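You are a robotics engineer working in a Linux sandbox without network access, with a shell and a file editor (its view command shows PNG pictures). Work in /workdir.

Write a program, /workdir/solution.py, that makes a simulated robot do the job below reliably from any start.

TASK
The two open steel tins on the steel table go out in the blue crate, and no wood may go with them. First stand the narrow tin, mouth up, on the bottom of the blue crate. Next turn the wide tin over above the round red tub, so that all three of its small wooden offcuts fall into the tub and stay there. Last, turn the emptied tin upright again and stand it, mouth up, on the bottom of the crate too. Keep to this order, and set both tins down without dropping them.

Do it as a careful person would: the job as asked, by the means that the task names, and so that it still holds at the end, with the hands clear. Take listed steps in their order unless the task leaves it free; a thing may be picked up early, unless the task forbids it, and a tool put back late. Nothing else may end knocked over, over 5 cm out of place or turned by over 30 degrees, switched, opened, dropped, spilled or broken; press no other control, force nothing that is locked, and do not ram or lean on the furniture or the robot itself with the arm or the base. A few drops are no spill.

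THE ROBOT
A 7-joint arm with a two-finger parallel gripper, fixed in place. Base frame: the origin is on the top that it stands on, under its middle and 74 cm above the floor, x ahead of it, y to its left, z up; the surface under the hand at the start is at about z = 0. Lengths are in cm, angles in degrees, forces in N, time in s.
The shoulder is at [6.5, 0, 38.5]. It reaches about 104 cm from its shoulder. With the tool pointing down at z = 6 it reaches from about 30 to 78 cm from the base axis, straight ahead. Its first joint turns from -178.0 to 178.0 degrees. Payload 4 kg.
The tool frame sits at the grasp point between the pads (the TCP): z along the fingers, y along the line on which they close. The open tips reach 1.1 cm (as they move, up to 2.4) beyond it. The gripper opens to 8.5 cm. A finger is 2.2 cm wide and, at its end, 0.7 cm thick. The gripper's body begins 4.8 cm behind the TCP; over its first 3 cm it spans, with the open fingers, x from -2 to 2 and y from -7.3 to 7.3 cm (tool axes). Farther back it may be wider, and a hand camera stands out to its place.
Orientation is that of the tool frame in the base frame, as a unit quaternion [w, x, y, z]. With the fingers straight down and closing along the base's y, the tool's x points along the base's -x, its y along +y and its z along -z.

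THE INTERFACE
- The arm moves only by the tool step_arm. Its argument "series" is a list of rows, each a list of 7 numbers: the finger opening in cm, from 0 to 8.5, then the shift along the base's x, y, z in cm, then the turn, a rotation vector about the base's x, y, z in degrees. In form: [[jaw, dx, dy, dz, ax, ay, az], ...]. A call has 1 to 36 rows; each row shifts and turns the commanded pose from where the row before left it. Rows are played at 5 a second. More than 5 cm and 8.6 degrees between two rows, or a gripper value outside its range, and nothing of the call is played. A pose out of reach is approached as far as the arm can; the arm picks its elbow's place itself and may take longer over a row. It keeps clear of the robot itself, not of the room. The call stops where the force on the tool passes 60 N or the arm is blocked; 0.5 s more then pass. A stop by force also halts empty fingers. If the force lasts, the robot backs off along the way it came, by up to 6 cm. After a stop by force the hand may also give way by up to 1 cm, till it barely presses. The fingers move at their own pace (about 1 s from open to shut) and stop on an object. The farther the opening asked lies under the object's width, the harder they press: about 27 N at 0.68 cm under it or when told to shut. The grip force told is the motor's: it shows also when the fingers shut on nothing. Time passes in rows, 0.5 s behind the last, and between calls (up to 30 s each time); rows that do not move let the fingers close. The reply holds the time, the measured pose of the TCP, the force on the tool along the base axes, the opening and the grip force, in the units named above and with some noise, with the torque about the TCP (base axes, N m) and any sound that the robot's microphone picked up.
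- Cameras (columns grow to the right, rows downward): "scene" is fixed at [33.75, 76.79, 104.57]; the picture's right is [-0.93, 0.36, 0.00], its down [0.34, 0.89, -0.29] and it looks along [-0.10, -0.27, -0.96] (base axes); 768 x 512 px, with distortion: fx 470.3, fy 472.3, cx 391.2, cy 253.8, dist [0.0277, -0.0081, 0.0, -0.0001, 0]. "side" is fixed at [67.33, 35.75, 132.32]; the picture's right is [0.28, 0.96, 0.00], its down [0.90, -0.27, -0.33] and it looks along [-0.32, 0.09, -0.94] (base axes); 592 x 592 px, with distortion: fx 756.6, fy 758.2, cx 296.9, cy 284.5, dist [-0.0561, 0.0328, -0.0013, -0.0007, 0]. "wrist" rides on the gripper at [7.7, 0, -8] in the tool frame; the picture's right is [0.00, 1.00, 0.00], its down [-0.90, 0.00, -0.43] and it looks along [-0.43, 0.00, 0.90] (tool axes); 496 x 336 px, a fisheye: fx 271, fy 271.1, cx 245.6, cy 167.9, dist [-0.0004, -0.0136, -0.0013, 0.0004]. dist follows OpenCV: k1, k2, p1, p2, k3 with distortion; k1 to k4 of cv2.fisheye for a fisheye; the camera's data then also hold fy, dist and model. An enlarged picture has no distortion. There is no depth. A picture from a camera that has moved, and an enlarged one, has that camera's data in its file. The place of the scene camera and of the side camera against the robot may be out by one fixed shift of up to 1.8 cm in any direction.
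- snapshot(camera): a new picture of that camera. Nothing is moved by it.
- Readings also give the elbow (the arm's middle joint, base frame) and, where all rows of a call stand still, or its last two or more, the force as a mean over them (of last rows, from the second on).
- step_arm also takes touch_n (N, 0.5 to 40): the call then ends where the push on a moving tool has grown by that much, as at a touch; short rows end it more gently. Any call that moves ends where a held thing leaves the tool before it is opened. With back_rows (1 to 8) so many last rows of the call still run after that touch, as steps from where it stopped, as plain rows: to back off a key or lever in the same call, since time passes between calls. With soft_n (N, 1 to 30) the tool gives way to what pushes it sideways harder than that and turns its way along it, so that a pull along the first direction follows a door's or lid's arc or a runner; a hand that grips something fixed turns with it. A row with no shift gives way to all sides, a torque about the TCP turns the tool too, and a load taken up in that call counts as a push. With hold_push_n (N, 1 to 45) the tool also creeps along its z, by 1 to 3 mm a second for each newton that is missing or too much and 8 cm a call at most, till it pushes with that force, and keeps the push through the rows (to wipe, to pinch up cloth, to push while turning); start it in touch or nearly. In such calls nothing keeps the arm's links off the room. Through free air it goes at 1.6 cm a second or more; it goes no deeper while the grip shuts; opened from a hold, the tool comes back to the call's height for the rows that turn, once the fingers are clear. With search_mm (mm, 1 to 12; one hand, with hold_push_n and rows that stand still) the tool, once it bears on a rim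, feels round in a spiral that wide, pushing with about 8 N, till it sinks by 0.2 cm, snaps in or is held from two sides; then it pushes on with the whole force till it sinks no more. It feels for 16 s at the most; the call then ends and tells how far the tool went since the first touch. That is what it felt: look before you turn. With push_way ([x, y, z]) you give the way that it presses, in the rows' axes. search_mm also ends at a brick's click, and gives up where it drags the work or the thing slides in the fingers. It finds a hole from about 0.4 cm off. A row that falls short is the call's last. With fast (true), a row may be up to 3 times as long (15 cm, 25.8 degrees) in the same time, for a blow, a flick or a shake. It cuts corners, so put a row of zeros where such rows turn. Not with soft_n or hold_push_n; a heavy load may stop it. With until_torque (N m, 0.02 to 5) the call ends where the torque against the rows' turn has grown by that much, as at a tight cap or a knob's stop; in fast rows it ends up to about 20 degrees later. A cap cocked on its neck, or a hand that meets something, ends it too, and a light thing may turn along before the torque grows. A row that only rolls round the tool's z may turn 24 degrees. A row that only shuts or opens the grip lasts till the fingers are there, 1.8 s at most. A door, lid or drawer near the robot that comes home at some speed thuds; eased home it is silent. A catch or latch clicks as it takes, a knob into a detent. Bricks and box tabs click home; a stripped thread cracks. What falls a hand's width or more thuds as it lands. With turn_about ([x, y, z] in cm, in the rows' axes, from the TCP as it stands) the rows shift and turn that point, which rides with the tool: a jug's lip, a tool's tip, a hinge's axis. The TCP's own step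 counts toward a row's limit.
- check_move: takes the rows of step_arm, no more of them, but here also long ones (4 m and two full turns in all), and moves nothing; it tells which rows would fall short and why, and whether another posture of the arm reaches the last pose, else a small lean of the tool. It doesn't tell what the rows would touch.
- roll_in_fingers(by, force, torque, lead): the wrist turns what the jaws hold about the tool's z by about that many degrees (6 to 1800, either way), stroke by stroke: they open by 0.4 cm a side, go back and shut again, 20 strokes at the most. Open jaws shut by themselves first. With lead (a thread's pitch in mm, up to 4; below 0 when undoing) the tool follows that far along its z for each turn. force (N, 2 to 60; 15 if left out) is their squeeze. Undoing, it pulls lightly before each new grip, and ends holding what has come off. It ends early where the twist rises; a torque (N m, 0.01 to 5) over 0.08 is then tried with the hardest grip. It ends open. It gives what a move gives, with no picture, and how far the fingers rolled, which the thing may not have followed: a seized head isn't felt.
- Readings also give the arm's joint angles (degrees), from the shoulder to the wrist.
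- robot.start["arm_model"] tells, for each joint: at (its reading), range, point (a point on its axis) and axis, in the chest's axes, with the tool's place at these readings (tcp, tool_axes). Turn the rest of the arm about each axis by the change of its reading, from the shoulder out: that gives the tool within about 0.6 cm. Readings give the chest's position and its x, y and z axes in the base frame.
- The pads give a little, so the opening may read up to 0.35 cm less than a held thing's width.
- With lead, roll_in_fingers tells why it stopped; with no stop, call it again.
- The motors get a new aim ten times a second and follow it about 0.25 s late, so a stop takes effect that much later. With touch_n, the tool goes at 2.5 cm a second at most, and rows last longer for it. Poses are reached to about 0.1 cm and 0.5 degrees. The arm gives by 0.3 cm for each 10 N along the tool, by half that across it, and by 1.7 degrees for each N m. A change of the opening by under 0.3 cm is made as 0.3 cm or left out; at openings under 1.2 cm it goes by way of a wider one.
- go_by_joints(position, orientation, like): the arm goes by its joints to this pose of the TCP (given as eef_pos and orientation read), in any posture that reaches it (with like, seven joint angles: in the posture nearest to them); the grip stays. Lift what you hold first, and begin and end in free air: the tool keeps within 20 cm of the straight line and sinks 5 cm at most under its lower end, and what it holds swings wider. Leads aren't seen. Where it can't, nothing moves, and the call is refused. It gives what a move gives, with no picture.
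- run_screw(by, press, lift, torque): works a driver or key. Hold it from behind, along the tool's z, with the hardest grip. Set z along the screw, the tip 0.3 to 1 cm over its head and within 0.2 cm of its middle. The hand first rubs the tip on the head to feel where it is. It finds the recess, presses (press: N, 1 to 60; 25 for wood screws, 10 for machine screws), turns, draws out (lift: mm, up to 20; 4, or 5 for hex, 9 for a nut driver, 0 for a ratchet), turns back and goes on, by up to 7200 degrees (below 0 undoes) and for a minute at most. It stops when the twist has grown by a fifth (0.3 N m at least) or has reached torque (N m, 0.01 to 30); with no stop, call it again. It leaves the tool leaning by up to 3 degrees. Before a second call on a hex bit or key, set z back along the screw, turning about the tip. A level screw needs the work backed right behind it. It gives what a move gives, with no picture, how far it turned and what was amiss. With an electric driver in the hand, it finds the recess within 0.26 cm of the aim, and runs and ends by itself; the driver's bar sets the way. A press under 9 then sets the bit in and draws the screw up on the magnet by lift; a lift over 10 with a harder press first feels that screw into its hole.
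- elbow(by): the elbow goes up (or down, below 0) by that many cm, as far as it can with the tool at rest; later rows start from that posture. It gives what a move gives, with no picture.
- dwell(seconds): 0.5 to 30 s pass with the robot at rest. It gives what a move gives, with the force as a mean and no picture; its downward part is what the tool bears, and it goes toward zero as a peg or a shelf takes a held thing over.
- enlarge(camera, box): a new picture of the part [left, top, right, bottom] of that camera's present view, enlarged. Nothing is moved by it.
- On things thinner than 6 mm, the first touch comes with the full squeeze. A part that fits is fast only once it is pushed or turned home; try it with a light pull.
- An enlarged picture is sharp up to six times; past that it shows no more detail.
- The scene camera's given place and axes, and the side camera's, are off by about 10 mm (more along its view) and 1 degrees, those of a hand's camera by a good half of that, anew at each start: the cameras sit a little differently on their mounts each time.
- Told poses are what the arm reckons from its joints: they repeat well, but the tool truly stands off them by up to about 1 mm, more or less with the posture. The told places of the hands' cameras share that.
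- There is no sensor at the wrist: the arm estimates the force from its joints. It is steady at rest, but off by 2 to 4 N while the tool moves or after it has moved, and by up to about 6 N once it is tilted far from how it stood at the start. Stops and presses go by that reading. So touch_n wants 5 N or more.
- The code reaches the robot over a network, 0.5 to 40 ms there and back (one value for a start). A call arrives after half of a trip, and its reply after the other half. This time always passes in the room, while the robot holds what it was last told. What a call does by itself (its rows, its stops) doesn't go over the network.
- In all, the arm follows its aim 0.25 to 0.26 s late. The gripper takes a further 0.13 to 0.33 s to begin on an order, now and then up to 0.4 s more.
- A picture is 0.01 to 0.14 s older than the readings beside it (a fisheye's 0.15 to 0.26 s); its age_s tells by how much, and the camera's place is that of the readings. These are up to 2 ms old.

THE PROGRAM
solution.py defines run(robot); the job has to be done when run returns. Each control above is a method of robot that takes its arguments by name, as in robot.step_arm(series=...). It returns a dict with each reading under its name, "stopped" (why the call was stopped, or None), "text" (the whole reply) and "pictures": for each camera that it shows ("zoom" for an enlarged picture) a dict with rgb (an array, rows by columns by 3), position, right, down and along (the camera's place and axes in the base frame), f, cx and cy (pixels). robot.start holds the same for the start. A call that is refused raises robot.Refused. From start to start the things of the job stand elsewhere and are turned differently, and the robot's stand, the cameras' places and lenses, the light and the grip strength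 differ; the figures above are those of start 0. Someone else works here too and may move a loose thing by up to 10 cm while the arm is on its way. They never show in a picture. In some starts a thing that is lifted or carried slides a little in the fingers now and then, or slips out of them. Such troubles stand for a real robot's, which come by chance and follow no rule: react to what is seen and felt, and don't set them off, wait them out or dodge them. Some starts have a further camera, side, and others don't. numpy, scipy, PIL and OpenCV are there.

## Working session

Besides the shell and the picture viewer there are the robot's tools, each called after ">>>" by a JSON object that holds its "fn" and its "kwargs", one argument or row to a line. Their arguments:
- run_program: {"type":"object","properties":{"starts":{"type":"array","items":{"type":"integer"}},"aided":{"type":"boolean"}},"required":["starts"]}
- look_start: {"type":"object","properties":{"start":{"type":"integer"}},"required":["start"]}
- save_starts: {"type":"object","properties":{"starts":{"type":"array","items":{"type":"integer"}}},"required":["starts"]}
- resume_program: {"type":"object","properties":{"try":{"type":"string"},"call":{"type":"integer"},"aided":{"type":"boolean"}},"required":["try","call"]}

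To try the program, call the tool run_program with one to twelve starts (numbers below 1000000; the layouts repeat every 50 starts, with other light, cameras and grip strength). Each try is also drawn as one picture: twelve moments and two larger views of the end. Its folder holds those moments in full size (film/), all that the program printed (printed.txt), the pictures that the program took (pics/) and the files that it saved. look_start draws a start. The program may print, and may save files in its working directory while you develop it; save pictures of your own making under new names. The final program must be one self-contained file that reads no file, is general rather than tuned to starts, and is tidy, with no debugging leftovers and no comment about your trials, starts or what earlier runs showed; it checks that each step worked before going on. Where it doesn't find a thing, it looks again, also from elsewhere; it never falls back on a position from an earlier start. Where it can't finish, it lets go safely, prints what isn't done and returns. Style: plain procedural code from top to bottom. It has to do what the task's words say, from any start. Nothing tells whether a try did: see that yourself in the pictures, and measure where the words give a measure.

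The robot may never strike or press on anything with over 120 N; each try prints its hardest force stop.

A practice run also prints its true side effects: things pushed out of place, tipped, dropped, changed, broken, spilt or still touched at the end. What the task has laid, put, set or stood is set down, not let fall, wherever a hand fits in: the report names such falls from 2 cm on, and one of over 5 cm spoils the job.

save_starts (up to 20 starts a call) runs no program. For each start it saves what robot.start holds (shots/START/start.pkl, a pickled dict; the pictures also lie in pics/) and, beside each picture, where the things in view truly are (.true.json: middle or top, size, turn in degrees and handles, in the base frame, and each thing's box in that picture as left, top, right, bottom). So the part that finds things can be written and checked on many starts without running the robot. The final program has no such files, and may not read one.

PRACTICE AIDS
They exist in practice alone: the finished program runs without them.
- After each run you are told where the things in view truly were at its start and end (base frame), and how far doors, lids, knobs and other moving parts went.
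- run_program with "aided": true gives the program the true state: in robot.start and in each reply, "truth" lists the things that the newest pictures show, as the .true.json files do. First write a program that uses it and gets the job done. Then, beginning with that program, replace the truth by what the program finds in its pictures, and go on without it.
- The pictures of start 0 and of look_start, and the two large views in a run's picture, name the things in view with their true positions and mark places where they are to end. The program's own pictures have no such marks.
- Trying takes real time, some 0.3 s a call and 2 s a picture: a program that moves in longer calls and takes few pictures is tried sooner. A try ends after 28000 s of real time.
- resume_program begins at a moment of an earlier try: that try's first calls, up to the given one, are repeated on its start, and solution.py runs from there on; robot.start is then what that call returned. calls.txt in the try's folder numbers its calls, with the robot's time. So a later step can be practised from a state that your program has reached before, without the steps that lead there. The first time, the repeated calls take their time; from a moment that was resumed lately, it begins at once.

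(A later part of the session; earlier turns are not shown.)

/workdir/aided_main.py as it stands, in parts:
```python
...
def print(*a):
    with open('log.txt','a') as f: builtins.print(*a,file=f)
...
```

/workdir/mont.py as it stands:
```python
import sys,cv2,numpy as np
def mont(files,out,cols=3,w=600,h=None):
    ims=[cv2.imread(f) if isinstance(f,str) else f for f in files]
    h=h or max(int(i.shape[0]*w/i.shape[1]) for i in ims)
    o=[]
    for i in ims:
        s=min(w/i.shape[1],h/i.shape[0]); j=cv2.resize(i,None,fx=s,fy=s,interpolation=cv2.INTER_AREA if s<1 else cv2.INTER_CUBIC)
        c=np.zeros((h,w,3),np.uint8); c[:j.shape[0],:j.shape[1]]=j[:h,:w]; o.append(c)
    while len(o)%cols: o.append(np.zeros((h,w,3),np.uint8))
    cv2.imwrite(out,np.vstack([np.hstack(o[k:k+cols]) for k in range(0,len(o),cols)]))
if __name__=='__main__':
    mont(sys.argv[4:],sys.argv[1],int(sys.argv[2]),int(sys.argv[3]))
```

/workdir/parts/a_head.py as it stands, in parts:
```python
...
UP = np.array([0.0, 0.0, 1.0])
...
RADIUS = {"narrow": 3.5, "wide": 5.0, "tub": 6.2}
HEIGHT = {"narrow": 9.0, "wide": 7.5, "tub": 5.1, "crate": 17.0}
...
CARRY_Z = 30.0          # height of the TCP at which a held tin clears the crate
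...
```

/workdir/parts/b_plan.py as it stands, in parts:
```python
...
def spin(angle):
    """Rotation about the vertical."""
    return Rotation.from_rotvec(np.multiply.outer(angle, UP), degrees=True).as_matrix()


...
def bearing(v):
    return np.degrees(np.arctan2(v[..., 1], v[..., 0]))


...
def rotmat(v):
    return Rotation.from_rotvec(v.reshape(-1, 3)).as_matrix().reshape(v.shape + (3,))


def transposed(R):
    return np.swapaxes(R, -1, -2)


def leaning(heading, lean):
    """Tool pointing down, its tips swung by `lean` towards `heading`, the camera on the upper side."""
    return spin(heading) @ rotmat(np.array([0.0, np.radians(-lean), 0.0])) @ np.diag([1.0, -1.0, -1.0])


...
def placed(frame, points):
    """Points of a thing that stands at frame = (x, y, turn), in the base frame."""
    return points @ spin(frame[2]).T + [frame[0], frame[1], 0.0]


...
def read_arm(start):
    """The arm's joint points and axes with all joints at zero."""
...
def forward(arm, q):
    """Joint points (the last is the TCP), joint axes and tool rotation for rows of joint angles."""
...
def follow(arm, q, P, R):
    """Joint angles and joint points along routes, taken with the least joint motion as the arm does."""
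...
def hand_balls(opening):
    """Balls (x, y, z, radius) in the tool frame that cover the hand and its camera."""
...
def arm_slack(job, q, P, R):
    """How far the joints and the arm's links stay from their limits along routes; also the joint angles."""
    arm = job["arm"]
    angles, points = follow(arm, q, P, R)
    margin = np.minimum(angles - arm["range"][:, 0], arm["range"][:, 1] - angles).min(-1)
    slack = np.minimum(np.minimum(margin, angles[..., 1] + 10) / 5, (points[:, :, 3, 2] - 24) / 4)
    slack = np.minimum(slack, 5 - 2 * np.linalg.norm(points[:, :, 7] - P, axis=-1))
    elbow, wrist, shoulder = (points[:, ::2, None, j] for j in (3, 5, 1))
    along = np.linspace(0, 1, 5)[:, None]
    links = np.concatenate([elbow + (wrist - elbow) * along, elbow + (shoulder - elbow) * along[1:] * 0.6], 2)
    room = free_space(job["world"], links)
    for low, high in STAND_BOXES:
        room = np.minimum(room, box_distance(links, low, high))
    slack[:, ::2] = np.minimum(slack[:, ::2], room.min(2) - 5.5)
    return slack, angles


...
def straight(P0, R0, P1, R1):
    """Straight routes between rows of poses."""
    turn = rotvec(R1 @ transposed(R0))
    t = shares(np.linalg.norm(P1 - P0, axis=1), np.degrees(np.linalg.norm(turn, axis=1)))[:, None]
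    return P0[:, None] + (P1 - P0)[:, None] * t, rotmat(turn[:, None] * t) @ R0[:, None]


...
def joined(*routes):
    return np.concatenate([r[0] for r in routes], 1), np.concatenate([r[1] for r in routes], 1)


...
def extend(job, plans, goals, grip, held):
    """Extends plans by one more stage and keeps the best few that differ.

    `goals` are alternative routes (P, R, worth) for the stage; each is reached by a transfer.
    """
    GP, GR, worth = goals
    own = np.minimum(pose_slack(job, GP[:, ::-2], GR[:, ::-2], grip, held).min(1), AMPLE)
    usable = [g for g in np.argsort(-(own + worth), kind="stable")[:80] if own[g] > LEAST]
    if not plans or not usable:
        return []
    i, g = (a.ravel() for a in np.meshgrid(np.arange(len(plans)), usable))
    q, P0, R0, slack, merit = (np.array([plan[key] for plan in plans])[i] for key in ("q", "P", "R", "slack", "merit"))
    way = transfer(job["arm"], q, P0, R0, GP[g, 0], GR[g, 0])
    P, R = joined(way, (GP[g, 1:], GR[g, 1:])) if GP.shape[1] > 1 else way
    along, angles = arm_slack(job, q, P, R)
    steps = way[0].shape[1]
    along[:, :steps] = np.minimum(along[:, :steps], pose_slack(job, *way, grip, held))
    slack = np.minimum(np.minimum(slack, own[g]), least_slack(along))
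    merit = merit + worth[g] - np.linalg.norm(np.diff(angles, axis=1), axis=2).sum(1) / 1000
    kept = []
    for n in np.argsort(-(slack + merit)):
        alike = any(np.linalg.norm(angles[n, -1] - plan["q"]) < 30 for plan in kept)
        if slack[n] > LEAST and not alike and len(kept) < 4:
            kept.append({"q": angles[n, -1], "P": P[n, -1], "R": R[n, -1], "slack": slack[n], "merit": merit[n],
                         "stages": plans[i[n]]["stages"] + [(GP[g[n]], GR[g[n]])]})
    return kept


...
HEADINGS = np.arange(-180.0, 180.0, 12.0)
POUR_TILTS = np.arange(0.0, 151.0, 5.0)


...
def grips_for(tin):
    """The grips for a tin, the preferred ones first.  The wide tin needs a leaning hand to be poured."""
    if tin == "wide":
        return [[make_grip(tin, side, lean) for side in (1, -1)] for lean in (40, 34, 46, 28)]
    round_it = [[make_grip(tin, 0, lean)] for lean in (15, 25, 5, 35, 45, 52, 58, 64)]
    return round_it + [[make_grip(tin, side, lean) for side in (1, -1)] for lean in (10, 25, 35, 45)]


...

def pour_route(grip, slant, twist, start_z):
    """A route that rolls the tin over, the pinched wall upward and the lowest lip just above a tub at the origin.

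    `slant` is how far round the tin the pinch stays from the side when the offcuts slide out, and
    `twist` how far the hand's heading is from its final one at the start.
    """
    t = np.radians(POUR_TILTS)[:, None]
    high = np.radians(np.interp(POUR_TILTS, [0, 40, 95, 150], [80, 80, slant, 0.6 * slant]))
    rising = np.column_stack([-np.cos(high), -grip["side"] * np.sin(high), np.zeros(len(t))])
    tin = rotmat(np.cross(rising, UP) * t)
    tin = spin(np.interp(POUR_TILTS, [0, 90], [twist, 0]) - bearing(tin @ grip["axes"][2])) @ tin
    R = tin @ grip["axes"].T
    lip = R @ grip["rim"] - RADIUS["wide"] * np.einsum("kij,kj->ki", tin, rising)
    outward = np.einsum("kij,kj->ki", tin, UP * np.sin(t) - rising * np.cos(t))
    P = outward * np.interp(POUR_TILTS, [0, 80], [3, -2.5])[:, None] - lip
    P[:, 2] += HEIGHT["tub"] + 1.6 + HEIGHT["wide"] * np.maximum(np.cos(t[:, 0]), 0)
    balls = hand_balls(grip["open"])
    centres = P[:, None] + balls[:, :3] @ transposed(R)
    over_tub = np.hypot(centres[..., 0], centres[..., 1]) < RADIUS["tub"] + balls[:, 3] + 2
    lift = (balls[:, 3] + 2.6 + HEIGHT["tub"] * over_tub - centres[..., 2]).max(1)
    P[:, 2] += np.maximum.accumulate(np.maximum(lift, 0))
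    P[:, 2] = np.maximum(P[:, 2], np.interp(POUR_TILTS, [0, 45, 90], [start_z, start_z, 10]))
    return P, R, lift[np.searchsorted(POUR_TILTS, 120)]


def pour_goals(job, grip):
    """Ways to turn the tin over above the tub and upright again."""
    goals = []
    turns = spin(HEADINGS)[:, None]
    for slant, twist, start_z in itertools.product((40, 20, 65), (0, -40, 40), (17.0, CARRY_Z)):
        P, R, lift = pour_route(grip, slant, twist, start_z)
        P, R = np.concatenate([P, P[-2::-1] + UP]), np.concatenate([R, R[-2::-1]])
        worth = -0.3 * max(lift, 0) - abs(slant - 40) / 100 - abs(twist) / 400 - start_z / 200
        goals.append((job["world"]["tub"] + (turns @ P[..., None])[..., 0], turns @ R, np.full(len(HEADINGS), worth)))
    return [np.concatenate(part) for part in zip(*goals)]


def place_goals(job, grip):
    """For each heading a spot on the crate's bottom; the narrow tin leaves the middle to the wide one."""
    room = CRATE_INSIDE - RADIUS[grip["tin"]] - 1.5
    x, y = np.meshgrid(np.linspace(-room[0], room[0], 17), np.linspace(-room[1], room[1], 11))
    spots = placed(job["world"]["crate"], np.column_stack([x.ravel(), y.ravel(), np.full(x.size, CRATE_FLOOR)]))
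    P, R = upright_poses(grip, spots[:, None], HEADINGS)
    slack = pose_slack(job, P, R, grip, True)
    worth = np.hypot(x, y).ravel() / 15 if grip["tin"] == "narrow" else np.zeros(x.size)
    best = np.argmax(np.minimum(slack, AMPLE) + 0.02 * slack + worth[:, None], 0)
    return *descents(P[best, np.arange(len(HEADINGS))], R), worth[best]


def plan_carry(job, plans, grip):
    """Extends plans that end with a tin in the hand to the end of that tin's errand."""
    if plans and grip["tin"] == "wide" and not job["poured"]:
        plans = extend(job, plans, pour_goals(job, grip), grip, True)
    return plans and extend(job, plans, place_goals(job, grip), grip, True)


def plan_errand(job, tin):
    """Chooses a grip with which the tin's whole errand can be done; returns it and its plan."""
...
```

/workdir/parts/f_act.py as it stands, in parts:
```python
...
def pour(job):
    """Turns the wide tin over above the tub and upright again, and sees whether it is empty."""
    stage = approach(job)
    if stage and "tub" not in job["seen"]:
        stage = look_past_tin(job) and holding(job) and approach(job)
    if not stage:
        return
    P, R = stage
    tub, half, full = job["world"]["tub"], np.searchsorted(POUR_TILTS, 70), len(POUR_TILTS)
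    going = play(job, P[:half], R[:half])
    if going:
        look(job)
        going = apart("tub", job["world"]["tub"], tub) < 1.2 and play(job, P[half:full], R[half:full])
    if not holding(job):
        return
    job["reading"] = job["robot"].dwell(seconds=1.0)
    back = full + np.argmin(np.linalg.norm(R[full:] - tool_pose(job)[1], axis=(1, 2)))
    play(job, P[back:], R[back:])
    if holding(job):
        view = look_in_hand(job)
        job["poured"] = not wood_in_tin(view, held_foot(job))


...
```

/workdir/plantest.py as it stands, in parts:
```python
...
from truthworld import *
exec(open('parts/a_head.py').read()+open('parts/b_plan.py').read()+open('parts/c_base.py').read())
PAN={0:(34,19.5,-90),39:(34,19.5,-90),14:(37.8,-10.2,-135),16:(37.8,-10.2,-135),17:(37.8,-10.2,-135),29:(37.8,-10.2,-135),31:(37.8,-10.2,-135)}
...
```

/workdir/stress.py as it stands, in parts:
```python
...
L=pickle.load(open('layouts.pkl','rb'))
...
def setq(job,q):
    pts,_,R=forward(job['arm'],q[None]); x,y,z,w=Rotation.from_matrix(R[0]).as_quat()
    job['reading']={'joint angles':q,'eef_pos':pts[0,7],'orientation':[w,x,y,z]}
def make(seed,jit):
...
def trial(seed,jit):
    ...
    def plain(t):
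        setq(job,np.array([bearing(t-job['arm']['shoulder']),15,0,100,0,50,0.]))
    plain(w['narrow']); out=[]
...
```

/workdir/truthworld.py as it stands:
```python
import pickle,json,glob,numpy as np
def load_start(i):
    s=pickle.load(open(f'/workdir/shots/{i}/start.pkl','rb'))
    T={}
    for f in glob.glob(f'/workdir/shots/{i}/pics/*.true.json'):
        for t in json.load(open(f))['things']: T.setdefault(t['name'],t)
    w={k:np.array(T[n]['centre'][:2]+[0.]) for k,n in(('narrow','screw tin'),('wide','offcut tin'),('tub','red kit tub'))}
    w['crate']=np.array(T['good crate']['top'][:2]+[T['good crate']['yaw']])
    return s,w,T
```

```bash
cd /workdir && cat > stress2.py <<'E'
import sys,glob,re
src=''.join(open(f).read() for f in sorted(glob.glob('/workdir/parts/b_*.py')))
from stress import *
import lib,stress
V=sys.argv[1]
if 't' in V: src=src.replace("(0, -40, 40)","(0, -40, 40, -80, 80)")
if 'u' in V: src=src.replace("[:80]","[:300]")
if 'e' in V: src=src.replace("2] - 24) / 4","2] - 18) / 4")
if 'p' in V: src=src.replace("151.0","136.0")
if 'l' in V: src=src.replace("(40, 34, 46, 28)","(40, 34, 46, 28, 52, 22)")
if 's' in V: src=src.replace("(40, 20, 65)","(40, 20, 65, 0, -30)")
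if 'k' in V: src=src.replace("len(kept) < 4","len(kept) < 8")
exec(src,lib.__dict__)
def ik(job,like,P,R):
    q=np.array([like],float); pts,_,R0=forward(job['arm'],q)
    w=straight(pts[:,7],R0,P[None],R[None]); w=joined(w,*[(P[None,None],R[None,None])]*4)
    return follow(job['arm'],q,*w)[0][0,-1]
out=[];t=time.time()
for seed in map(int,sys.argv[2:]):
    i,w=make(seed,3); s=L[i][0]
    job={'arm':read_arm(s),'world':w,'reading':s,'poured':False}
    w['narrow']=placed(w['crate'],np.array([10,0,1.2])); h=bearing(w['wide']-job['arm']['shoulder'])
    setq(job,ik(job,[h,15,0,100,0,50,0],placed([6.5,0,h],np.array([40,0,45.])),leaning(h,15.)))
    b=lib.plan_errand(job,'wide'); out.append(round(float(b[1]['slack']),1) if b else None)
print(V.ljust(6),out,'%.0fs'%((time.time()-t)/len(out)),flush=True)
E
export OMP_NUM_THREADS=1; S=$(grep "'panel': \[34.0" /tmp/s1.txt | cut -d' ' -f1 | tr '\n' ' '); echo $S; (for v in - t u e; do python3 stress2.py $v $S; done & for v in p l s k; do python3 stress2.py $v $S; done; wait)
```

```text
27 39 108 123 136 142 156 161 179 186 212 214 216
p      [2.1, 0.8, 2.1, 2.1, 1.9, 1.9, 1.5, 2.1, 1.9, 2.1, 2.1, 2.1, 2.0] 2s
-      [2.1, None, None, 2.1, 0.9, None, 1.1, 2.1, 1.9, 2.1, 1.7, 2.1, 1.3] 3s
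l      [2.1, None, 0.7, 2.1, 0.9, None, 1.1, 2.1, 1.9, 2.1, 2.0, 2.1, 1.3] 4s
t      [2.1, None, None, 2.1, 1.1, None, 1.2, 2.1, 1.7, 2.1, 1.9, 2.1, 1.0] 3s
s      [2.1, None, None, 2.1, 0.9, None, 1.1, 2.1, 1.9, 2.1, 1.7, 2.1, 1.3] 3s
u      [2.1, None, None, 2.1, 1.2, None, 1.7, 2.1, 1.9, 2.1, 2.1, 2.1, 2.1] 4s
e      [2.1, 1.1, None, 2.1, 0.9, None, 1.7, 2.1, 1.9, 2.1, 1.7, 2.1, 2.0] 3s
k      [2.1, None, None, 2.1, 0.9, None, 1.2, 2.1, 1.9, 2.1, 1.7, 2.1, 1.2] 4s
```

```bash
cd /workdir && python3 - <<'E'
p='parts/b_plan.py'; s=open(p).read()
s=s.replace("POUR_TILTS = np.arange(0.0, 151.0, 5.0)\n","")
a=s.index('def pour_route'); b=s.index('def place_goals')
s=s[:a]+'''def pour_route(grip, tilts, slant, twist, start_z):
    """A route that rolls the tin over, the pinched wall upward and the lowest lip just above a tub at the origin.

    `slant` is how far round the tin the pinch stays from the top when the offcuts slide out, and
    `twist` how far the hand's heading is from its final one at the start.  Also returns by how much
    the route had to be raised there to keep the hand off the tub and the table.
    """
    t = np.radians(tilts)[:, None]
    high = np.radians(np.interp(tilts, [0, 40, 95, 150], [80, 80, slant, 0.6 * slant]))
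    rising = np.column_stack([-np.cos(high), -grip["side"] * np.sin(high), np.zeros(len(t))])
    tin = rotmat(np.cross(rising, UP) * t)
    tin = spin(np.interp(tilts, [0, 90], [twist, 0]) - bearing(tin @ grip["axes"][2])) @ tin
    R = tin @ grip["axes"].T
    lip = R @ grip["rim"] - RADIUS["wide"] * np.einsum("kij,kj->ki", tin, rising)
    outward = np.einsum("kij,kj->ki", tin, UP * np.sin(t) - rising * np.cos(t))
    P = outward * np.interp(tilts, [0, 80], [3, -2.5])[:, None] - lip
    P[:, 2] += HEIGHT["tub"] + 1.6 + HEIGHT["wide"] * np.maximum(np.cos(t[:, 0]), 0)
    balls = hand_balls(grip["open"])
    centres = P[:, None] + balls[:, :3] @ transposed(R)
    over_tub = np.hypot(centres[..., 0], centres[..., 1]) < RADIUS["tub"] + balls[:, 3] + 2
    raised = (balls[:, 3] + 2.6 + HEIGHT["tub"] * over_tub - centres[..., 2]).max(1)
    P[:, 2] += np.maximum.accumulate(np.maximum(raised, 0))
    P[:, 2] = np.maximum(P[:, 2], np.interp(tilts, [0, 45, 90], [start_z, start_z, 10]))
    return P, R, max(raised[np.searchsorted(tilts, 120)], 0)


def pour_goals(job, grip, tilt):
    """Ways to turn the tin over by `tilt` above the tub and upright again."""
    goals = []
    turns = spin(HEADINGS)[:, None]
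    for slant, twist, start_z in itertools.product((40, 20, 65), (0, -40, 40), (17.0, CARRY_Z)):
        P, R, raised = pour_route(grip, np.linspace(0, tilt, 31), slant, twist, start_z)
        P, R = np.concatenate([P, P[-2::-1] + UP]), np.concatenate([R, R[-2::-1]])
        worth = (tilt - 150) / 30 - 0.3 * raised - abs(slant - 40) / 100 - abs(twist) / 400 - start_z / 200
        goals.append((job["world"]["tub"] + (turns @ P[..., None])[..., 0], turns @ R, np.full(len(HEADINGS), worth)))
    return [np.concatenate(part) for part in zip(*goals)]


'''+s[b:]
s=s.replace('''        plans = extend(job, plans, pour_goals(job, grip), grip, True)
''','''        pours = extend(job, plans, pour_goals(job, grip, 150.0), grip, True)
        if not pours or pours[0]["slack"] < 1.5:
            pours += extend(job, plans, pour_goals(job, grip, 137.0), grip, True)
        plans = sorted(pours, key=lambda plan: -plan["slack"] - plan["merit"])[:4]
''').replace("[:80]","[:140]")
open(p,'w').write(s)
p='parts/f_act.py'; s=open(p).read()
s=s.replace('np.searchsorted(POUR_TILTS, 70), len(POUR_TILTS)','len(P) // 4, len(P) // 2 + 1')
open(p,'w').write(s)
E
sed -n '/^def pour(/,/^def place/p' parts/f_act.py; export OMP_NUM_THREADS=1; S=$(grep "'panel': \[34.0" /tmp/s1.txt | cut -d' ' -f1 | tr '\n' ' ');  python3 stress2.py - $S
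```

```text
def pour(job):
    """Turns the wide tin over above the tub and upright again, and sees whether it is empty."""
    stage = approach(job)
    if stage and "tub" not in job["seen"]:
        stage = look_past_tin(job) and holding(job) and approach(job)
    if not stage:
        return
    P, R = stage
    tub, half, full = job["world"]["tub"], len(P) // 4, len(P) // 2 + 1
    going = play(job, P[:half], R[:half])
    if going:
        look(job)
        going = apart("tub", job["world"]["tub"], tub) < 1.2 and play(job, P[half:full], R[half:full])
    if not holding(job):
        return
    job["reading"] = job["robot"].dwell(seconds=1.0)
    back = full + np.argmin(np.linalg.norm(R[full:] - tool_pose(job)[1], axis=(1, 2)))
    play(job, P[back:], R[back:])
    if holding(job):
        view = look_in_hand(job)
        job["poured"] = not wood_in_tin(view, held_foot(job))


def place(job):
-      [2.1, 0.7, 1.7, 2.1, 1.4, 0.7, 1.1, 2.1, 1.9, 2.1, 2.0, 2.1, 2.1] 6s
```

```bash
cd /workdir && ls && cat build.sh && wc -l parts/* && cat parts/a_head.py parts/b_plan.py
```

```text
__pycache__
aided_main.py
bluem.py
build.sh
cratet.py
cratet2.py
cratet3.py
dbg.py
dbg2.py
dbg3.py
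devtail.py
evalsee.py
f_noside.py
final.py
geo.py
handm.py
handt.py
iktest.py
inhand.pkl
layouts.pkl
layouts.py
lib.py
logmont.py
mont.py
pan.py
panm.py
parts
patches.py
pics
plantest.py
replay.py
runs
scan.py
seerep.py
seetest.py
shots
solution.py
start0
stress.py
stress2.py
summ.py
t.py
truthworld.py
tubt.py
woodm.py
woodt.py
#!/bin/sh
# usage: build.sh [final | faultfile ...]
cd /workdir; cat parts/[a-z]_*.py > final.py
if [ "$1" = final ]; then cp final.py solution.py; else cat final.py devtail.py "$@" > solution.py; fi
python3 -m py_compile solution.py && wc -l solution.py
   40 parts/a_head.py
  388 parts/b_plan.py
   51 parts/c_base.py
  204 parts/d_see.py
  185 parts/e_know.py
  273 parts/f_act.py
 1141 total
"""Stand the narrow tin in the crate, empty the wide tin into the tub, stand it in the crate too.

Lengths are in cm and angles in degrees, in the robot's base frame.  A pose is a position and a
rotation matrix; a route is an array of each.  All that is known is kept in one dict, `job`.
"""
import itertools

import cv2
import numpy as np
from scipy.optimize import least_squares
from scipy.spatial.transform import Rotation

UP = np.array([0.0, 0.0, 1.0])
NAMES = {"crate": "blue crate", "tub": "red tub", "narrow": "narrow tin", "wide": "wide tin"}
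THINGS = tuple(NAMES)
FREE_HAND = {"tin": None, "open": 8.5}

# Sizes of the things.
RADIUS = {"narrow": 3.5, "wide": 5.0, "tub": 6.2}
HEIGHT = {"narrow": 9.0, "wide": 7.5, "tub": 5.1, "crate": 17.0}
CRATE_OUTSIDE = np.array([20.0, 15.0])
CRATE_INSIDE = np.array([18.1, 13.1])
CRATE_FLOOR = 1.2
OFFCUT_AREA = 9.0       # the most that one offcut covers, seen from above
# Key desk, display and conduit of the control panel as boxes (low corner, high corner).  Their
# frame has its origin under the first green key and its x along the row of keys.
PANEL_BOXES = [((-4.5, -5, -50), (39.5, 15, 10.5)), ((-2, 5, -50), (39.5, 15, 14)),
               ((-4.5, 15, -50), (39.5, 23, 27)), ((6, 16, 0), (17, 36, 300))]
# Its green keys and yellow plates, as x + iy in that frame, and their height.
PANEL_MARKS = [("green", 0j), ("green", 7), ("green", 14), ("green", 21), ("warm", 2.2 + 9.4j), ("warm", 30.6 + 9.3j)]
PANEL_MARKS_Z = 9.5
# The robot's own plate, column and camera post.
STAND_BOXES = [((-12, -20, -50), (12.5, 20, 10)), ((1, -5, 0), (11, 5, 44)), ((-9, 11, 0), (-3, 18, 300))]

VIEW_Z = 33.0           # height of the TCP for a look from above
OVERVIEW_Z = 55.0       # and for a look over the whole table
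CARRY_Z = 30.0          # height of the TCP at which a held tin clears the crate
AMPLE = 3.0             # slack beyond which a route is no better
LEAST = 0.6             # slack under which a route is not taken


# ---------------------------------------------------------------- geometry

def spin(angle):
    """Rotation about the vertical."""
    return Rotation.from_rotvec(np.multiply.outer(angle, UP), degrees=True).as_matrix()


def wrap(angle):
    return (angle + 180.0) % 360.0 - 180.0


def bearing(v):
    return np.degrees(np.arctan2(v[..., 1], v[..., 0]))


def rotvec(R):
    return Rotation.from_matrix(R.reshape(-1, 3, 3)).as_rotvec().reshape(R.shape[:-1])


def rotmat(v):
    return Rotation.from_rotvec(v.reshape(-1, 3)).as_matrix().reshape(v.shape + (3,))


def transposed(R):
    return np.swapaxes(R, -1, -2)


def leaning(heading, lean):
    """Tool pointing down, its tips swung by `lean` towards `heading`, the camera on the upper side."""
    return spin(heading) @ rotmat(np.array([0.0, np.radians(-lean), 0.0])) @ np.diag([1.0, -1.0, -1.0])


def heading_of(R):
    return bearing(R[..., 1]) + 90.0


def placed(frame, points):
    """Points of a thing that stands at frame = (x, y, turn), in the base frame."""
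    return points @ spin(frame[2]).T + [frame[0], frame[1], 0.0]


def within(frame, points):
    """Points of the base frame, in the frame of a thing that stands at (x, y, turn)."""
    return (points - [frame[0], frame[1], 0.0]) @ spin(frame[2])


def circle(radius, z, count):
    a = np.arange(count) * 2 * np.pi / count
    return np.column_stack([radius * np.cos(a), radius * np.sin(a), np.full(count, z)])


# ---------------------------------------------------------------- model of the arm

def read_arm(start):
    """The arm's joint points and axes with all joints at zero."""
    model = start["arm_model"]
    chest = np.array(start["chest axes"], float)
    points = np.array(model["point"] + [model["tcp"]]) @ chest + start["chest position"]
    axes = np.array(model["axis"]) @ chest
    axes /= np.linalg.norm(axes, axis=1, keepdims=True)
    tool = (np.array(model["tool_axes"]) @ chest).T
    for j, angle in enumerate(model["at"]):
        R = rotmat(-np.radians(angle) * axes[j])
        points[j + 1:] = (points[j + 1:] - points[j]) @ R.T + points[j]
        axes[j + 1:] = axes[j + 1:] @ R.T
        tool = R @ tool
    length = lambda a, b: np.linalg.norm(points[a] - points[b])
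    return {"points": points, "axes": axes, "tool": tool, "range": np.array(model["range"]),
            "skew": np.array([np.cross(np.eye(3), a) for a in axes]),
            "shoulder": np.append(points[0, :2], points[1, 2]),
            "reach": length(1, 3) + length(3, 5), "hand": length(5, 7)}


def forward(arm, q):
    """Joint points (the last is the TCP), joint axes and tool rotation for rows of joint angles."""
    sin, cos = np.sin(np.radians(q))[..., None, None], np.cos(np.radians(q))[..., None, None]
    turns = np.eye(3) + sin * arm["skew"] + (1 - cos) * (arm["skew"] @ arm["skew"])
    points, axes, R = [np.tile(arm["points"][0], (len(q), 1))], [], np.eye(3)
    for j in range(7):
        R = R @ turns[:, j]
        axes.append(R @ arm["axes"][j])
        points.append(points[j] + R @ (arm["points"][j + 1] - arm["points"][j]))
    return np.stack(points, 1), np.stack(axes, 1), R @ arm["tool"]


def follow(arm, q, P, R):
    """Joint angles and joint points along routes, taken with the least joint motion as the arm does."""
    angles, places = [], []
    points, axes, tool = forward(arm, q)
    for k in range(P.shape[1]):
        J = np.concatenate([np.cross(axes, points[:, 7:] - points[:, :7]) / 100, axes], 2)
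        turn = np.cross(transposed(tool), transposed(R[:, k])).sum(1) / 2
        error = np.concatenate([(P[:, k] - points[:, 7]) / 100, turn], 1)
        step = J @ np.linalg.solve(transposed(J) @ J + 2e-5 * np.eye(6), error[..., None])
        q = q + np.degrees(step[..., 0])
        points, axes, tool = forward(arm, q)
        angles.append(q)
        places.append(points)
    return np.stack(angles, 1), np.stack(places, 1)


def hand_balls(opening):
    """Balls (x, y, z, radius) in the tool frame that cover the hand and its camera."""
    half = opening / 2
    tip = np.sqrt(5.75 ** 2 - (half - 0.57) ** 2) - 3.3
    knuckle = np.array([0, half + 1.7, tip - 4.7, 1.5])
    link = np.array([0, 5.0 + 0.12 * opening, -6.3 - 0.24 * opening, 1.4])
    side = np.array([(0, half + 0.4, tip - 0.9, 1.2), (0, half + 0.4, tip - 2.7, 1.2), knuckle,
                     (knuckle + link) / 2, link, (0, 2.2, -7, 2.2), (5.7, 2.8, -15.3, 2.3)])
    middle = [(0, 0, z, 4.0) for z in (-11.5, -14, -16.5, -19, -21.5, -24)]
    middle += [(0, 0, -27.5, 5.0), (0, 0, -31, 5.8), (-4, 0, -10.2, 2.7), (8.1, 0, -10, 2.6), (5.7, 0, -15.3, 2.3)]
    return np.vstack([side, side * [1, -1, 1, 1], middle])


# ---------------------------------------------------------------- room around the hand

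def box_distance(points, low, high):
    d = np.maximum(np.subtract(low, points), np.subtract(points, high))
    outside = np.maximum(d, 0)
    return np.sqrt(np.einsum("...i,...i", outside, outside))


def free_space(world, points, ignore=()):
    """Distance from points to the nearest known thing."""
    d = np.full(points.shape[:-1], np.inf) if "table" in ignore else points[..., 2].copy()
    if "crate" in world:
        x, y, z = np.moveaxis(np.abs(within(world["crate"], points)), -1, 0)
        inward = np.minimum(CRATE_INSIDE[0] - x, CRATE_INSIDE[1] - y)
        outward = np.hypot(np.maximum(x - CRATE_OUTSIDE[0], 0), np.maximum(y - CRATE_OUTSIDE[1], 0))
        d = np.minimum(d, np.hypot(np.maximum(inward, outward), np.maximum(z - HEIGHT["crate"], 0)))
    for name in RADIUS:
        if name in world and name not in ignore:
            x, y, foot = world[name]
            across = np.hypot(points[..., 0] - x, points[..., 1] - y) - RADIUS[name]
            d = np.minimum(d, np.hypot(np.maximum(across, 0), np.maximum(points[..., 2] - foot - HEIGHT[name], 0)))
    if "panel" in world:
        local = within(world["panel"], points)
        for low, high in PANEL_BOXES:
            d = np.minimum(d, box_distance(local, low, high))
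    return d


def tin_edges(grip, margin, count):
    """Points round the mouth and the foot of a gripped tin, in the tool frame."""
    rings = np.vstack([circle(RADIUS[grip["tin"]] + margin, z, count) for z in (0.0, -HEIGHT[grip["tin"]])])
    return grip["rim"] + rings @ grip["axes"].T


def pose_slack(job, P, R, grip, held):
    """How far poses keep the hand, and the tin if it is held, from things and from the end of reach."""
    arm, world = job["arm"], job["world"]
    balls = hand_balls(grip["open"])
    centres = P[..., None, :] + balls[:, :3] @ transposed(R)
    slack = (free_space(world, centres, [grip["tin"]]) - balls[:, 3]).min(-1)
    if held:
        rings = P[..., None, :] + tin_edges(grip, 0.0, 12) @ transposed(R)
        slack = np.minimum(slack, free_space(world, rings, [grip["tin"], "table"]).min(-1) + 0.5)
    stretch = np.linalg.norm(P - arm["hand"] * R[..., 2] - arm["shoulder"], axis=-1)
    return np.minimum(slack, np.minimum(1.5 * (arm["reach"] - stretch), (stretch - 24) / 2))


def arm_slack(job, q, P, R):
    """How far the joints and the arm's links stay from their limits along routes; also the joint angles."""
    arm = job["arm"]
    angles, points = follow(arm, q, P, R)
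    margin = np.minimum(angles - arm["range"][:, 0], arm["range"][:, 1] - angles).min(-1)
    slack = np.minimum(np.minimum(margin, angles[..., 1] + 10) / 5, (points[:, :, 3, 2] - 24) / 4)
    slack = np.minimum(slack, 5 - 2 * np.linalg.norm(points[:, :, 7] - P, axis=-1))
    elbow, wrist, shoulder = (points[:, ::2, None, j] for j in (3, 5, 1))
    along = np.linspace(0, 1, 5)[:, None]
    links = np.concatenate([elbow + (wrist - elbow) * along, elbow + (shoulder - elbow) * along[1:] * 0.6], 2)
    room = free_space(job["world"], links)
    for low, high in STAND_BOXES:
        room = np.minimum(room, box_distance(links, low, high))
    slack[:, ::2] = np.minimum(slack[:, ::2], room.min(2) - 5.5)
    return slack, angles


def least_slack(slack):
    """The least slack along routes.  A tight spot at the start is forgiven while the route leaves it."""
    first = slack[:, :2].min(1, keepdims=True)
    leaving = (slack > first - 0.3) & (np.arange(slack.shape[1]) < 10)
    return np.where(leaving, AMPLE, slack).min(1)


# ---------------------------------------------------------------- routes

def shares(distance, angle):
    """Fractions that cut a move into steps that one row can make."""
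    count = int(max(np.max(distance) / 3.0, np.max(angle) / 6.0)) + 1
    return np.arange(1, count + 1) / count


def straight(P0, R0, P1, R1):
    """Straight routes between rows of poses."""
    turn = rotvec(R1 @ transposed(R0))
    t = shares(np.linalg.norm(P1 - P0, axis=1), np.degrees(np.linalg.norm(turn, axis=1)))[:, None]
    return P0[:, None] + (P1 - P0)[:, None] * t, rotmat(turn[:, None] * t) @ R0[:, None]


def swing(arm, q, P0, R0, P1, R1):
    """Routes that swing round the base and turn the hand the way that its last joint allows."""
    V0, V1 = P0 - arm["shoulder"], P1 - arm["shoulder"]
    r0, r1 = np.hypot(V0[:, 0], V0[:, 1]), np.hypot(V1[:, 0], V1[:, 1])
    b0, b1, h0, h1 = bearing(V0), bearing(V1), heading_of(R0), heading_of(R1)
    twist = q[:, 4] + q[:, 6]
    turn = b1 - b0 + wrap(h1 - b1) - (twist + wrap(h0 - b0 - twist))
    own0 = spin(-h0) @ R0
    tip = rotvec(spin(-h1) @ R1 @ transposed(own0))
    arc = np.radians(b1 - b0) * np.maximum(r0, r1)
    t = shares(np.sqrt(arc ** 2 + (r1 - r0) ** 2 + (P1 - P0)[:, 2] ** 2), np.hypot(turn, np.degrees(np.linalg.norm(tip, axis=1))))
    mix = lambda a, b: a[:, None] + (b - a)[:, None] * t
    r, b = mix(r0, r1), np.radians(mix(b0, b1))
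    P = np.stack([r * np.cos(b), r * np.sin(b), mix(V0[:, 2], V1[:, 2])], -1) + arm["shoulder"]
    return P, rotmat(np.radians(mix(h0, h0 + turn))[..., None] * UP) @ rotmat(tip[:, None] * t[:, None]) @ own0[:, None]


def joined(*routes):
    return np.concatenate([r[0] for r in routes], 1), np.concatenate([r[1] for r in routes], 1)


def transfer(arm, q, P0, R0, P1, R1):
    """Routes that rise to the height of their goals and swing across to them."""
    above = np.column_stack([P0[:, :2], np.maximum(P0[:, 2], P1[:, 2])])
    return joined(straight(P0, R0, above, R0), swing(arm, q, above, R0, P1, R1))


def extend(job, plans, goals, grip, held):
    """Extends plans by one more stage and keeps the best few that differ.

    `goals` are alternative routes (P, R, worth) for the stage; each is reached by a transfer.
    """
    GP, GR, worth = goals
    own = np.minimum(pose_slack(job, GP[:, ::-2], GR[:, ::-2], grip, held).min(1), AMPLE)
    usable = [g for g in np.argsort(-(own + worth), kind="stable")[:140] if own[g] > LEAST]
    if not plans or not usable:
        return []
    i, g = (a.ravel() for a in np.meshgrid(np.arange(len(plans)), usable))
    q, P0, R0, slack, merit = (np.array([plan[key] for plan in plans])[i] for key in ("q", "P", "R", "slack", "merit"))
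    way = transfer(job["arm"], q, P0, R0, GP[g, 0], GR[g, 0])
    P, R = joined(way, (GP[g, 1:], GR[g, 1:])) if GP.shape[1] > 1 else way
    along, angles = arm_slack(job, q, P, R)
    steps = way[0].shape[1]
    along[:, :steps] = np.minimum(along[:, :steps], pose_slack(job, *way, grip, held))
    slack = np.minimum(np.minimum(slack, own[g]), least_slack(along))
    merit = merit + worth[g] - np.linalg.norm(np.diff(angles, axis=1), axis=2).sum(1) / 1000
    kept = []
    for n in np.argsort(-(slack + merit)):
        alike = any(np.linalg.norm(angles[n, -1] - plan["q"]) < 30 for plan in kept)
        if slack[n] > LEAST and not alike and len(kept) < 4:
            kept.append({"q": angles[n, -1], "P": P[n, -1], "R": R[n, -1], "slack": slack[n], "merit": merit[n],
                         "stages": plans[i[n]]["stages"] + [(GP[g[n]], GR[g[n]])]})
    return kept


def from_here(job):
    P, R = tool_pose(job)
    return [{"q": np.array(job["reading"]["joint angles"], float), "P": P, "R": R, "slack": AMPLE, "merit": 0.0, "stages": []}]


# ---------------------------------------------------------------- grips and goals

HEADINGS = np.arange(-180.0, 180.0, 12.0)


def make_grip(tin, side, lean):
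    """A way to hold a tin: round its outside (side 0), or by its wall on either side of the hand (1, -1).

    "rim" is the middle of the tin's mouth and "axes" the tin's own frame, both in the tool frame.
    """
    axes = leaning(0.0, lean).T
    grip = {"tin": tin, "side": side, "lean": lean, "axes": axes}
    if side == 0:
        return dict(grip, open=8.5, width=2 * RADIUS[tin], rim=axes @ [0, 0, 2.2])
    depth = 1.4 * (np.cos(np.radians(lean)) - np.sin(np.radians(lean))) - 0.15
    rim = [np.sin(np.radians(lean)), side * (RADIUS[tin] - 0.2), depth]
    return dict(grip, open=0.6 * RADIUS[tin] + 0.3, width=0.7, rim=axes @ rim)


def grips_for(tin):
    """The grips for a tin, the preferred ones first.  The wide tin needs a leaning hand to be poured."""
    if tin == "wide":
        return [[make_grip(tin, side, lean) for side in (1, -1)] for lean in (40, 34, 46, 28)]
    round_it = [[make_grip(tin, 0, lean)] for lean in (15, 25, 5, 35, 45, 52, 58, 64)]
    return round_it + [[make_grip(tin, side, lean) for side in (1, -1)] for lean in (10, 25, 35, 45)]


def upright_poses(grip, foot, heading):
    """Poses of the hand that have the gripped tin upright with its foot at `foot`."""
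    R = spin(heading) @ grip["axes"].T
    return foot + UP * HEIGHT[grip["tin"]] - R @ grip["rim"], R


def descents(P, R):
    """Routes straight down to poses from the carrying height."""
    above = np.column_stack([P[:, :2], np.full(len(P), CARRY_Z)])
    return joined((above[:, None], R[:, None]), straight(above, R, P, R))


def view_goals(target, z, grip, used=()):
    """Poses at height z with the target in the clear part of the hand's picture; headings not yet used are best."""
    leans, line = ([grip["lean"]], [-0.12, 0.0, 0.99]) if grip["tin"] else ([15.0, 30.0, 45.0, 60.0], [-0.26, 0.0, 0.97])
    leans, headings = (a.ravel() for a in np.meshgrid(leans, HEADINGS))
    R = np.array([leaning(heading, lean) for heading, lean in zip(headings, leans)])
    camera, line = R @ [7.7, 0.0, -8.0], R @ line
    P = target - camera + line * ((z + camera[:, 2] - target[2]) / line[:, 2])[:, None]
    fresh = np.min([np.abs(wrap(headings - heading)) for heading in used], 0) if used else 0.0
    return P[:, None], R[:, None], np.minimum(fresh, 120) / 80 - leans / 50


def pick_goals(job, grip, headings=HEADINGS):
    return *descents(*upright_poses(grip, job["world"][grip["tin"]], headings)), np.zeros(len(headings))


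def pour_route(grip, tilts, slant, twist, start_z):
    """A route that rolls the tin over, the pinched wall upward and the lowest lip just above a tub at the origin.

    `slant` is how far round the tin the pinch stays from the top when the offcuts slide out, and
    `twist` how far the hand's heading is from its final one at the start.  Also returns by how much
    the route had to be raised there to keep the hand off the tub and the table.
    """
    t = np.radians(tilts)[:, None]
    high = np.radians(np.interp(tilts, [0, 40, 95, 150], [80, 80, slant, 0.6 * slant]))
    rising = np.column_stack([-np.cos(high), -grip["side"] * np.sin(high), np.zeros(len(t))])
    tin = rotmat(np.cross(rising, UP) * t)
    tin = spin(np.interp(tilts, [0, 90], [twist, 0]) - bearing(tin @ grip["axes"][2])) @ tin
    R = tin @ grip["axes"].T
    lip = R @ grip["rim"] - RADIUS["wide"] * np.einsum("kij,kj->ki", tin, rising)
    outward = np.einsum("kij,kj->ki", tin, UP * np.sin(t) - rising * np.cos(t))
    P = outward * np.interp(tilts, [0, 80], [3, -2.5])[:, None] - lip
    P[:, 2] += HEIGHT["tub"] + 1.6 + HEIGHT["wide"] * np.maximum(np.cos(t[:, 0]), 0)
    balls = hand_balls(grip["open"])
    centres = P[:, None] + balls[:, :3] @ transposed(R)
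    over_tub = np.hypot(centres[..., 0], centres[..., 1]) < RADIUS["tub"] + balls[:, 3] + 2
    raised = (balls[:, 3] + 2.6 + HEIGHT["tub"] * over_tub - centres[..., 2]).max(1)
    P[:, 2] += np.maximum.accumulate(np.maximum(raised, 0))
    P[:, 2] = np.maximum(P[:, 2], np.interp(tilts, [0, 45, 90], [start_z, start_z, 10]))
    return P, R, max(raised[np.searchsorted(tilts, 120)], 0)


def pour_goals(job, grip, tilt):
    """Ways to turn the tin over by `tilt` above the tub and upright again."""
    goals = []
    turns = spin(HEADINGS)[:, None]
    for slant, twist, start_z in itertools.product((40, 20, 65), (0, -40, 40), (17.0, CARRY_Z)):
        P, R, raised = pour_route(grip, np.linspace(0, tilt, 31), slant, twist, start_z)
        P, R = np.concatenate([P, P[-2::-1] + UP]), np.concatenate([R, R[-2::-1]])
        worth = (tilt - 150) / 30 - 0.3 * raised - abs(slant - 40) / 100 - abs(twist) / 400 - start_z / 200
        goals.append((job["world"]["tub"] + (turns @ P[..., None])[..., 0], turns @ R, np.full(len(HEADINGS), worth)))
    return [np.concatenate(part) for part in zip(*goals)]


def place_goals(job, grip):
    """For each heading a spot on the crate's bottom; the narrow tin leaves the middle to the wide one."""
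    room = CRATE_INSIDE - RADIUS[grip["tin"]] - 1.5
    x, y = np.meshgrid(np.linspace(-room[0], room[0], 17), np.linspace(-room[1], room[1], 11))
    spots = placed(job["world"]["crate"], np.column_stack([x.ravel(), y.ravel(), np.full(x.size, CRATE_FLOOR)]))
    P, R = upright_poses(grip, spots[:, None], HEADINGS)
    slack = pose_slack(job, P, R, grip, True)
    worth = np.hypot(x, y).ravel() / 15 if grip["tin"] == "narrow" else np.zeros(x.size)
    best = np.argmax(np.minimum(slack, AMPLE) + 0.02 * slack + worth[:, None], 0)
    return *descents(P[best, np.arange(len(HEADINGS))], R), worth[best]


def plan_carry(job, plans, grip):
    """Extends plans that end with a tin in the hand to the end of that tin's errand."""
    if plans and grip["tin"] == "wide" and not job["poured"]:
        pours = extend(job, plans, pour_goals(job, grip, 150.0), grip, True)
        if not pours or pours[0]["slack"] < 1.5:
            pours += extend(job, plans, pour_goals(job, grip, 137.0), grip, True)
        plans = sorted(pours, key=lambda plan: -plan["slack"] - plan["merit"])[:4]
    return plans and extend(job, plans, place_goals(job, grip), grip, True)


def plan_errand(job, tin):
    """Chooses a grip with which the tin's whole errand can be done; returns it and its plan."""
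    best, best_score = None, -np.inf
    for rank, grips in enumerate(grips_for(tin)):
        for grip in grips:
            plans = plan_carry(job, extend(job, from_here(job), pick_goals(job, grip), grip, False), grip)
            score = plans[0]["slack"] + 0.3 * plans[0]["merit"] - 0.05 * rank if plans else -np.inf
            if score > best_score:
                best, best_score = (grip, plans[0]), score
        if best and best[1]["slack"] > 2.0:
            break
    return best
```

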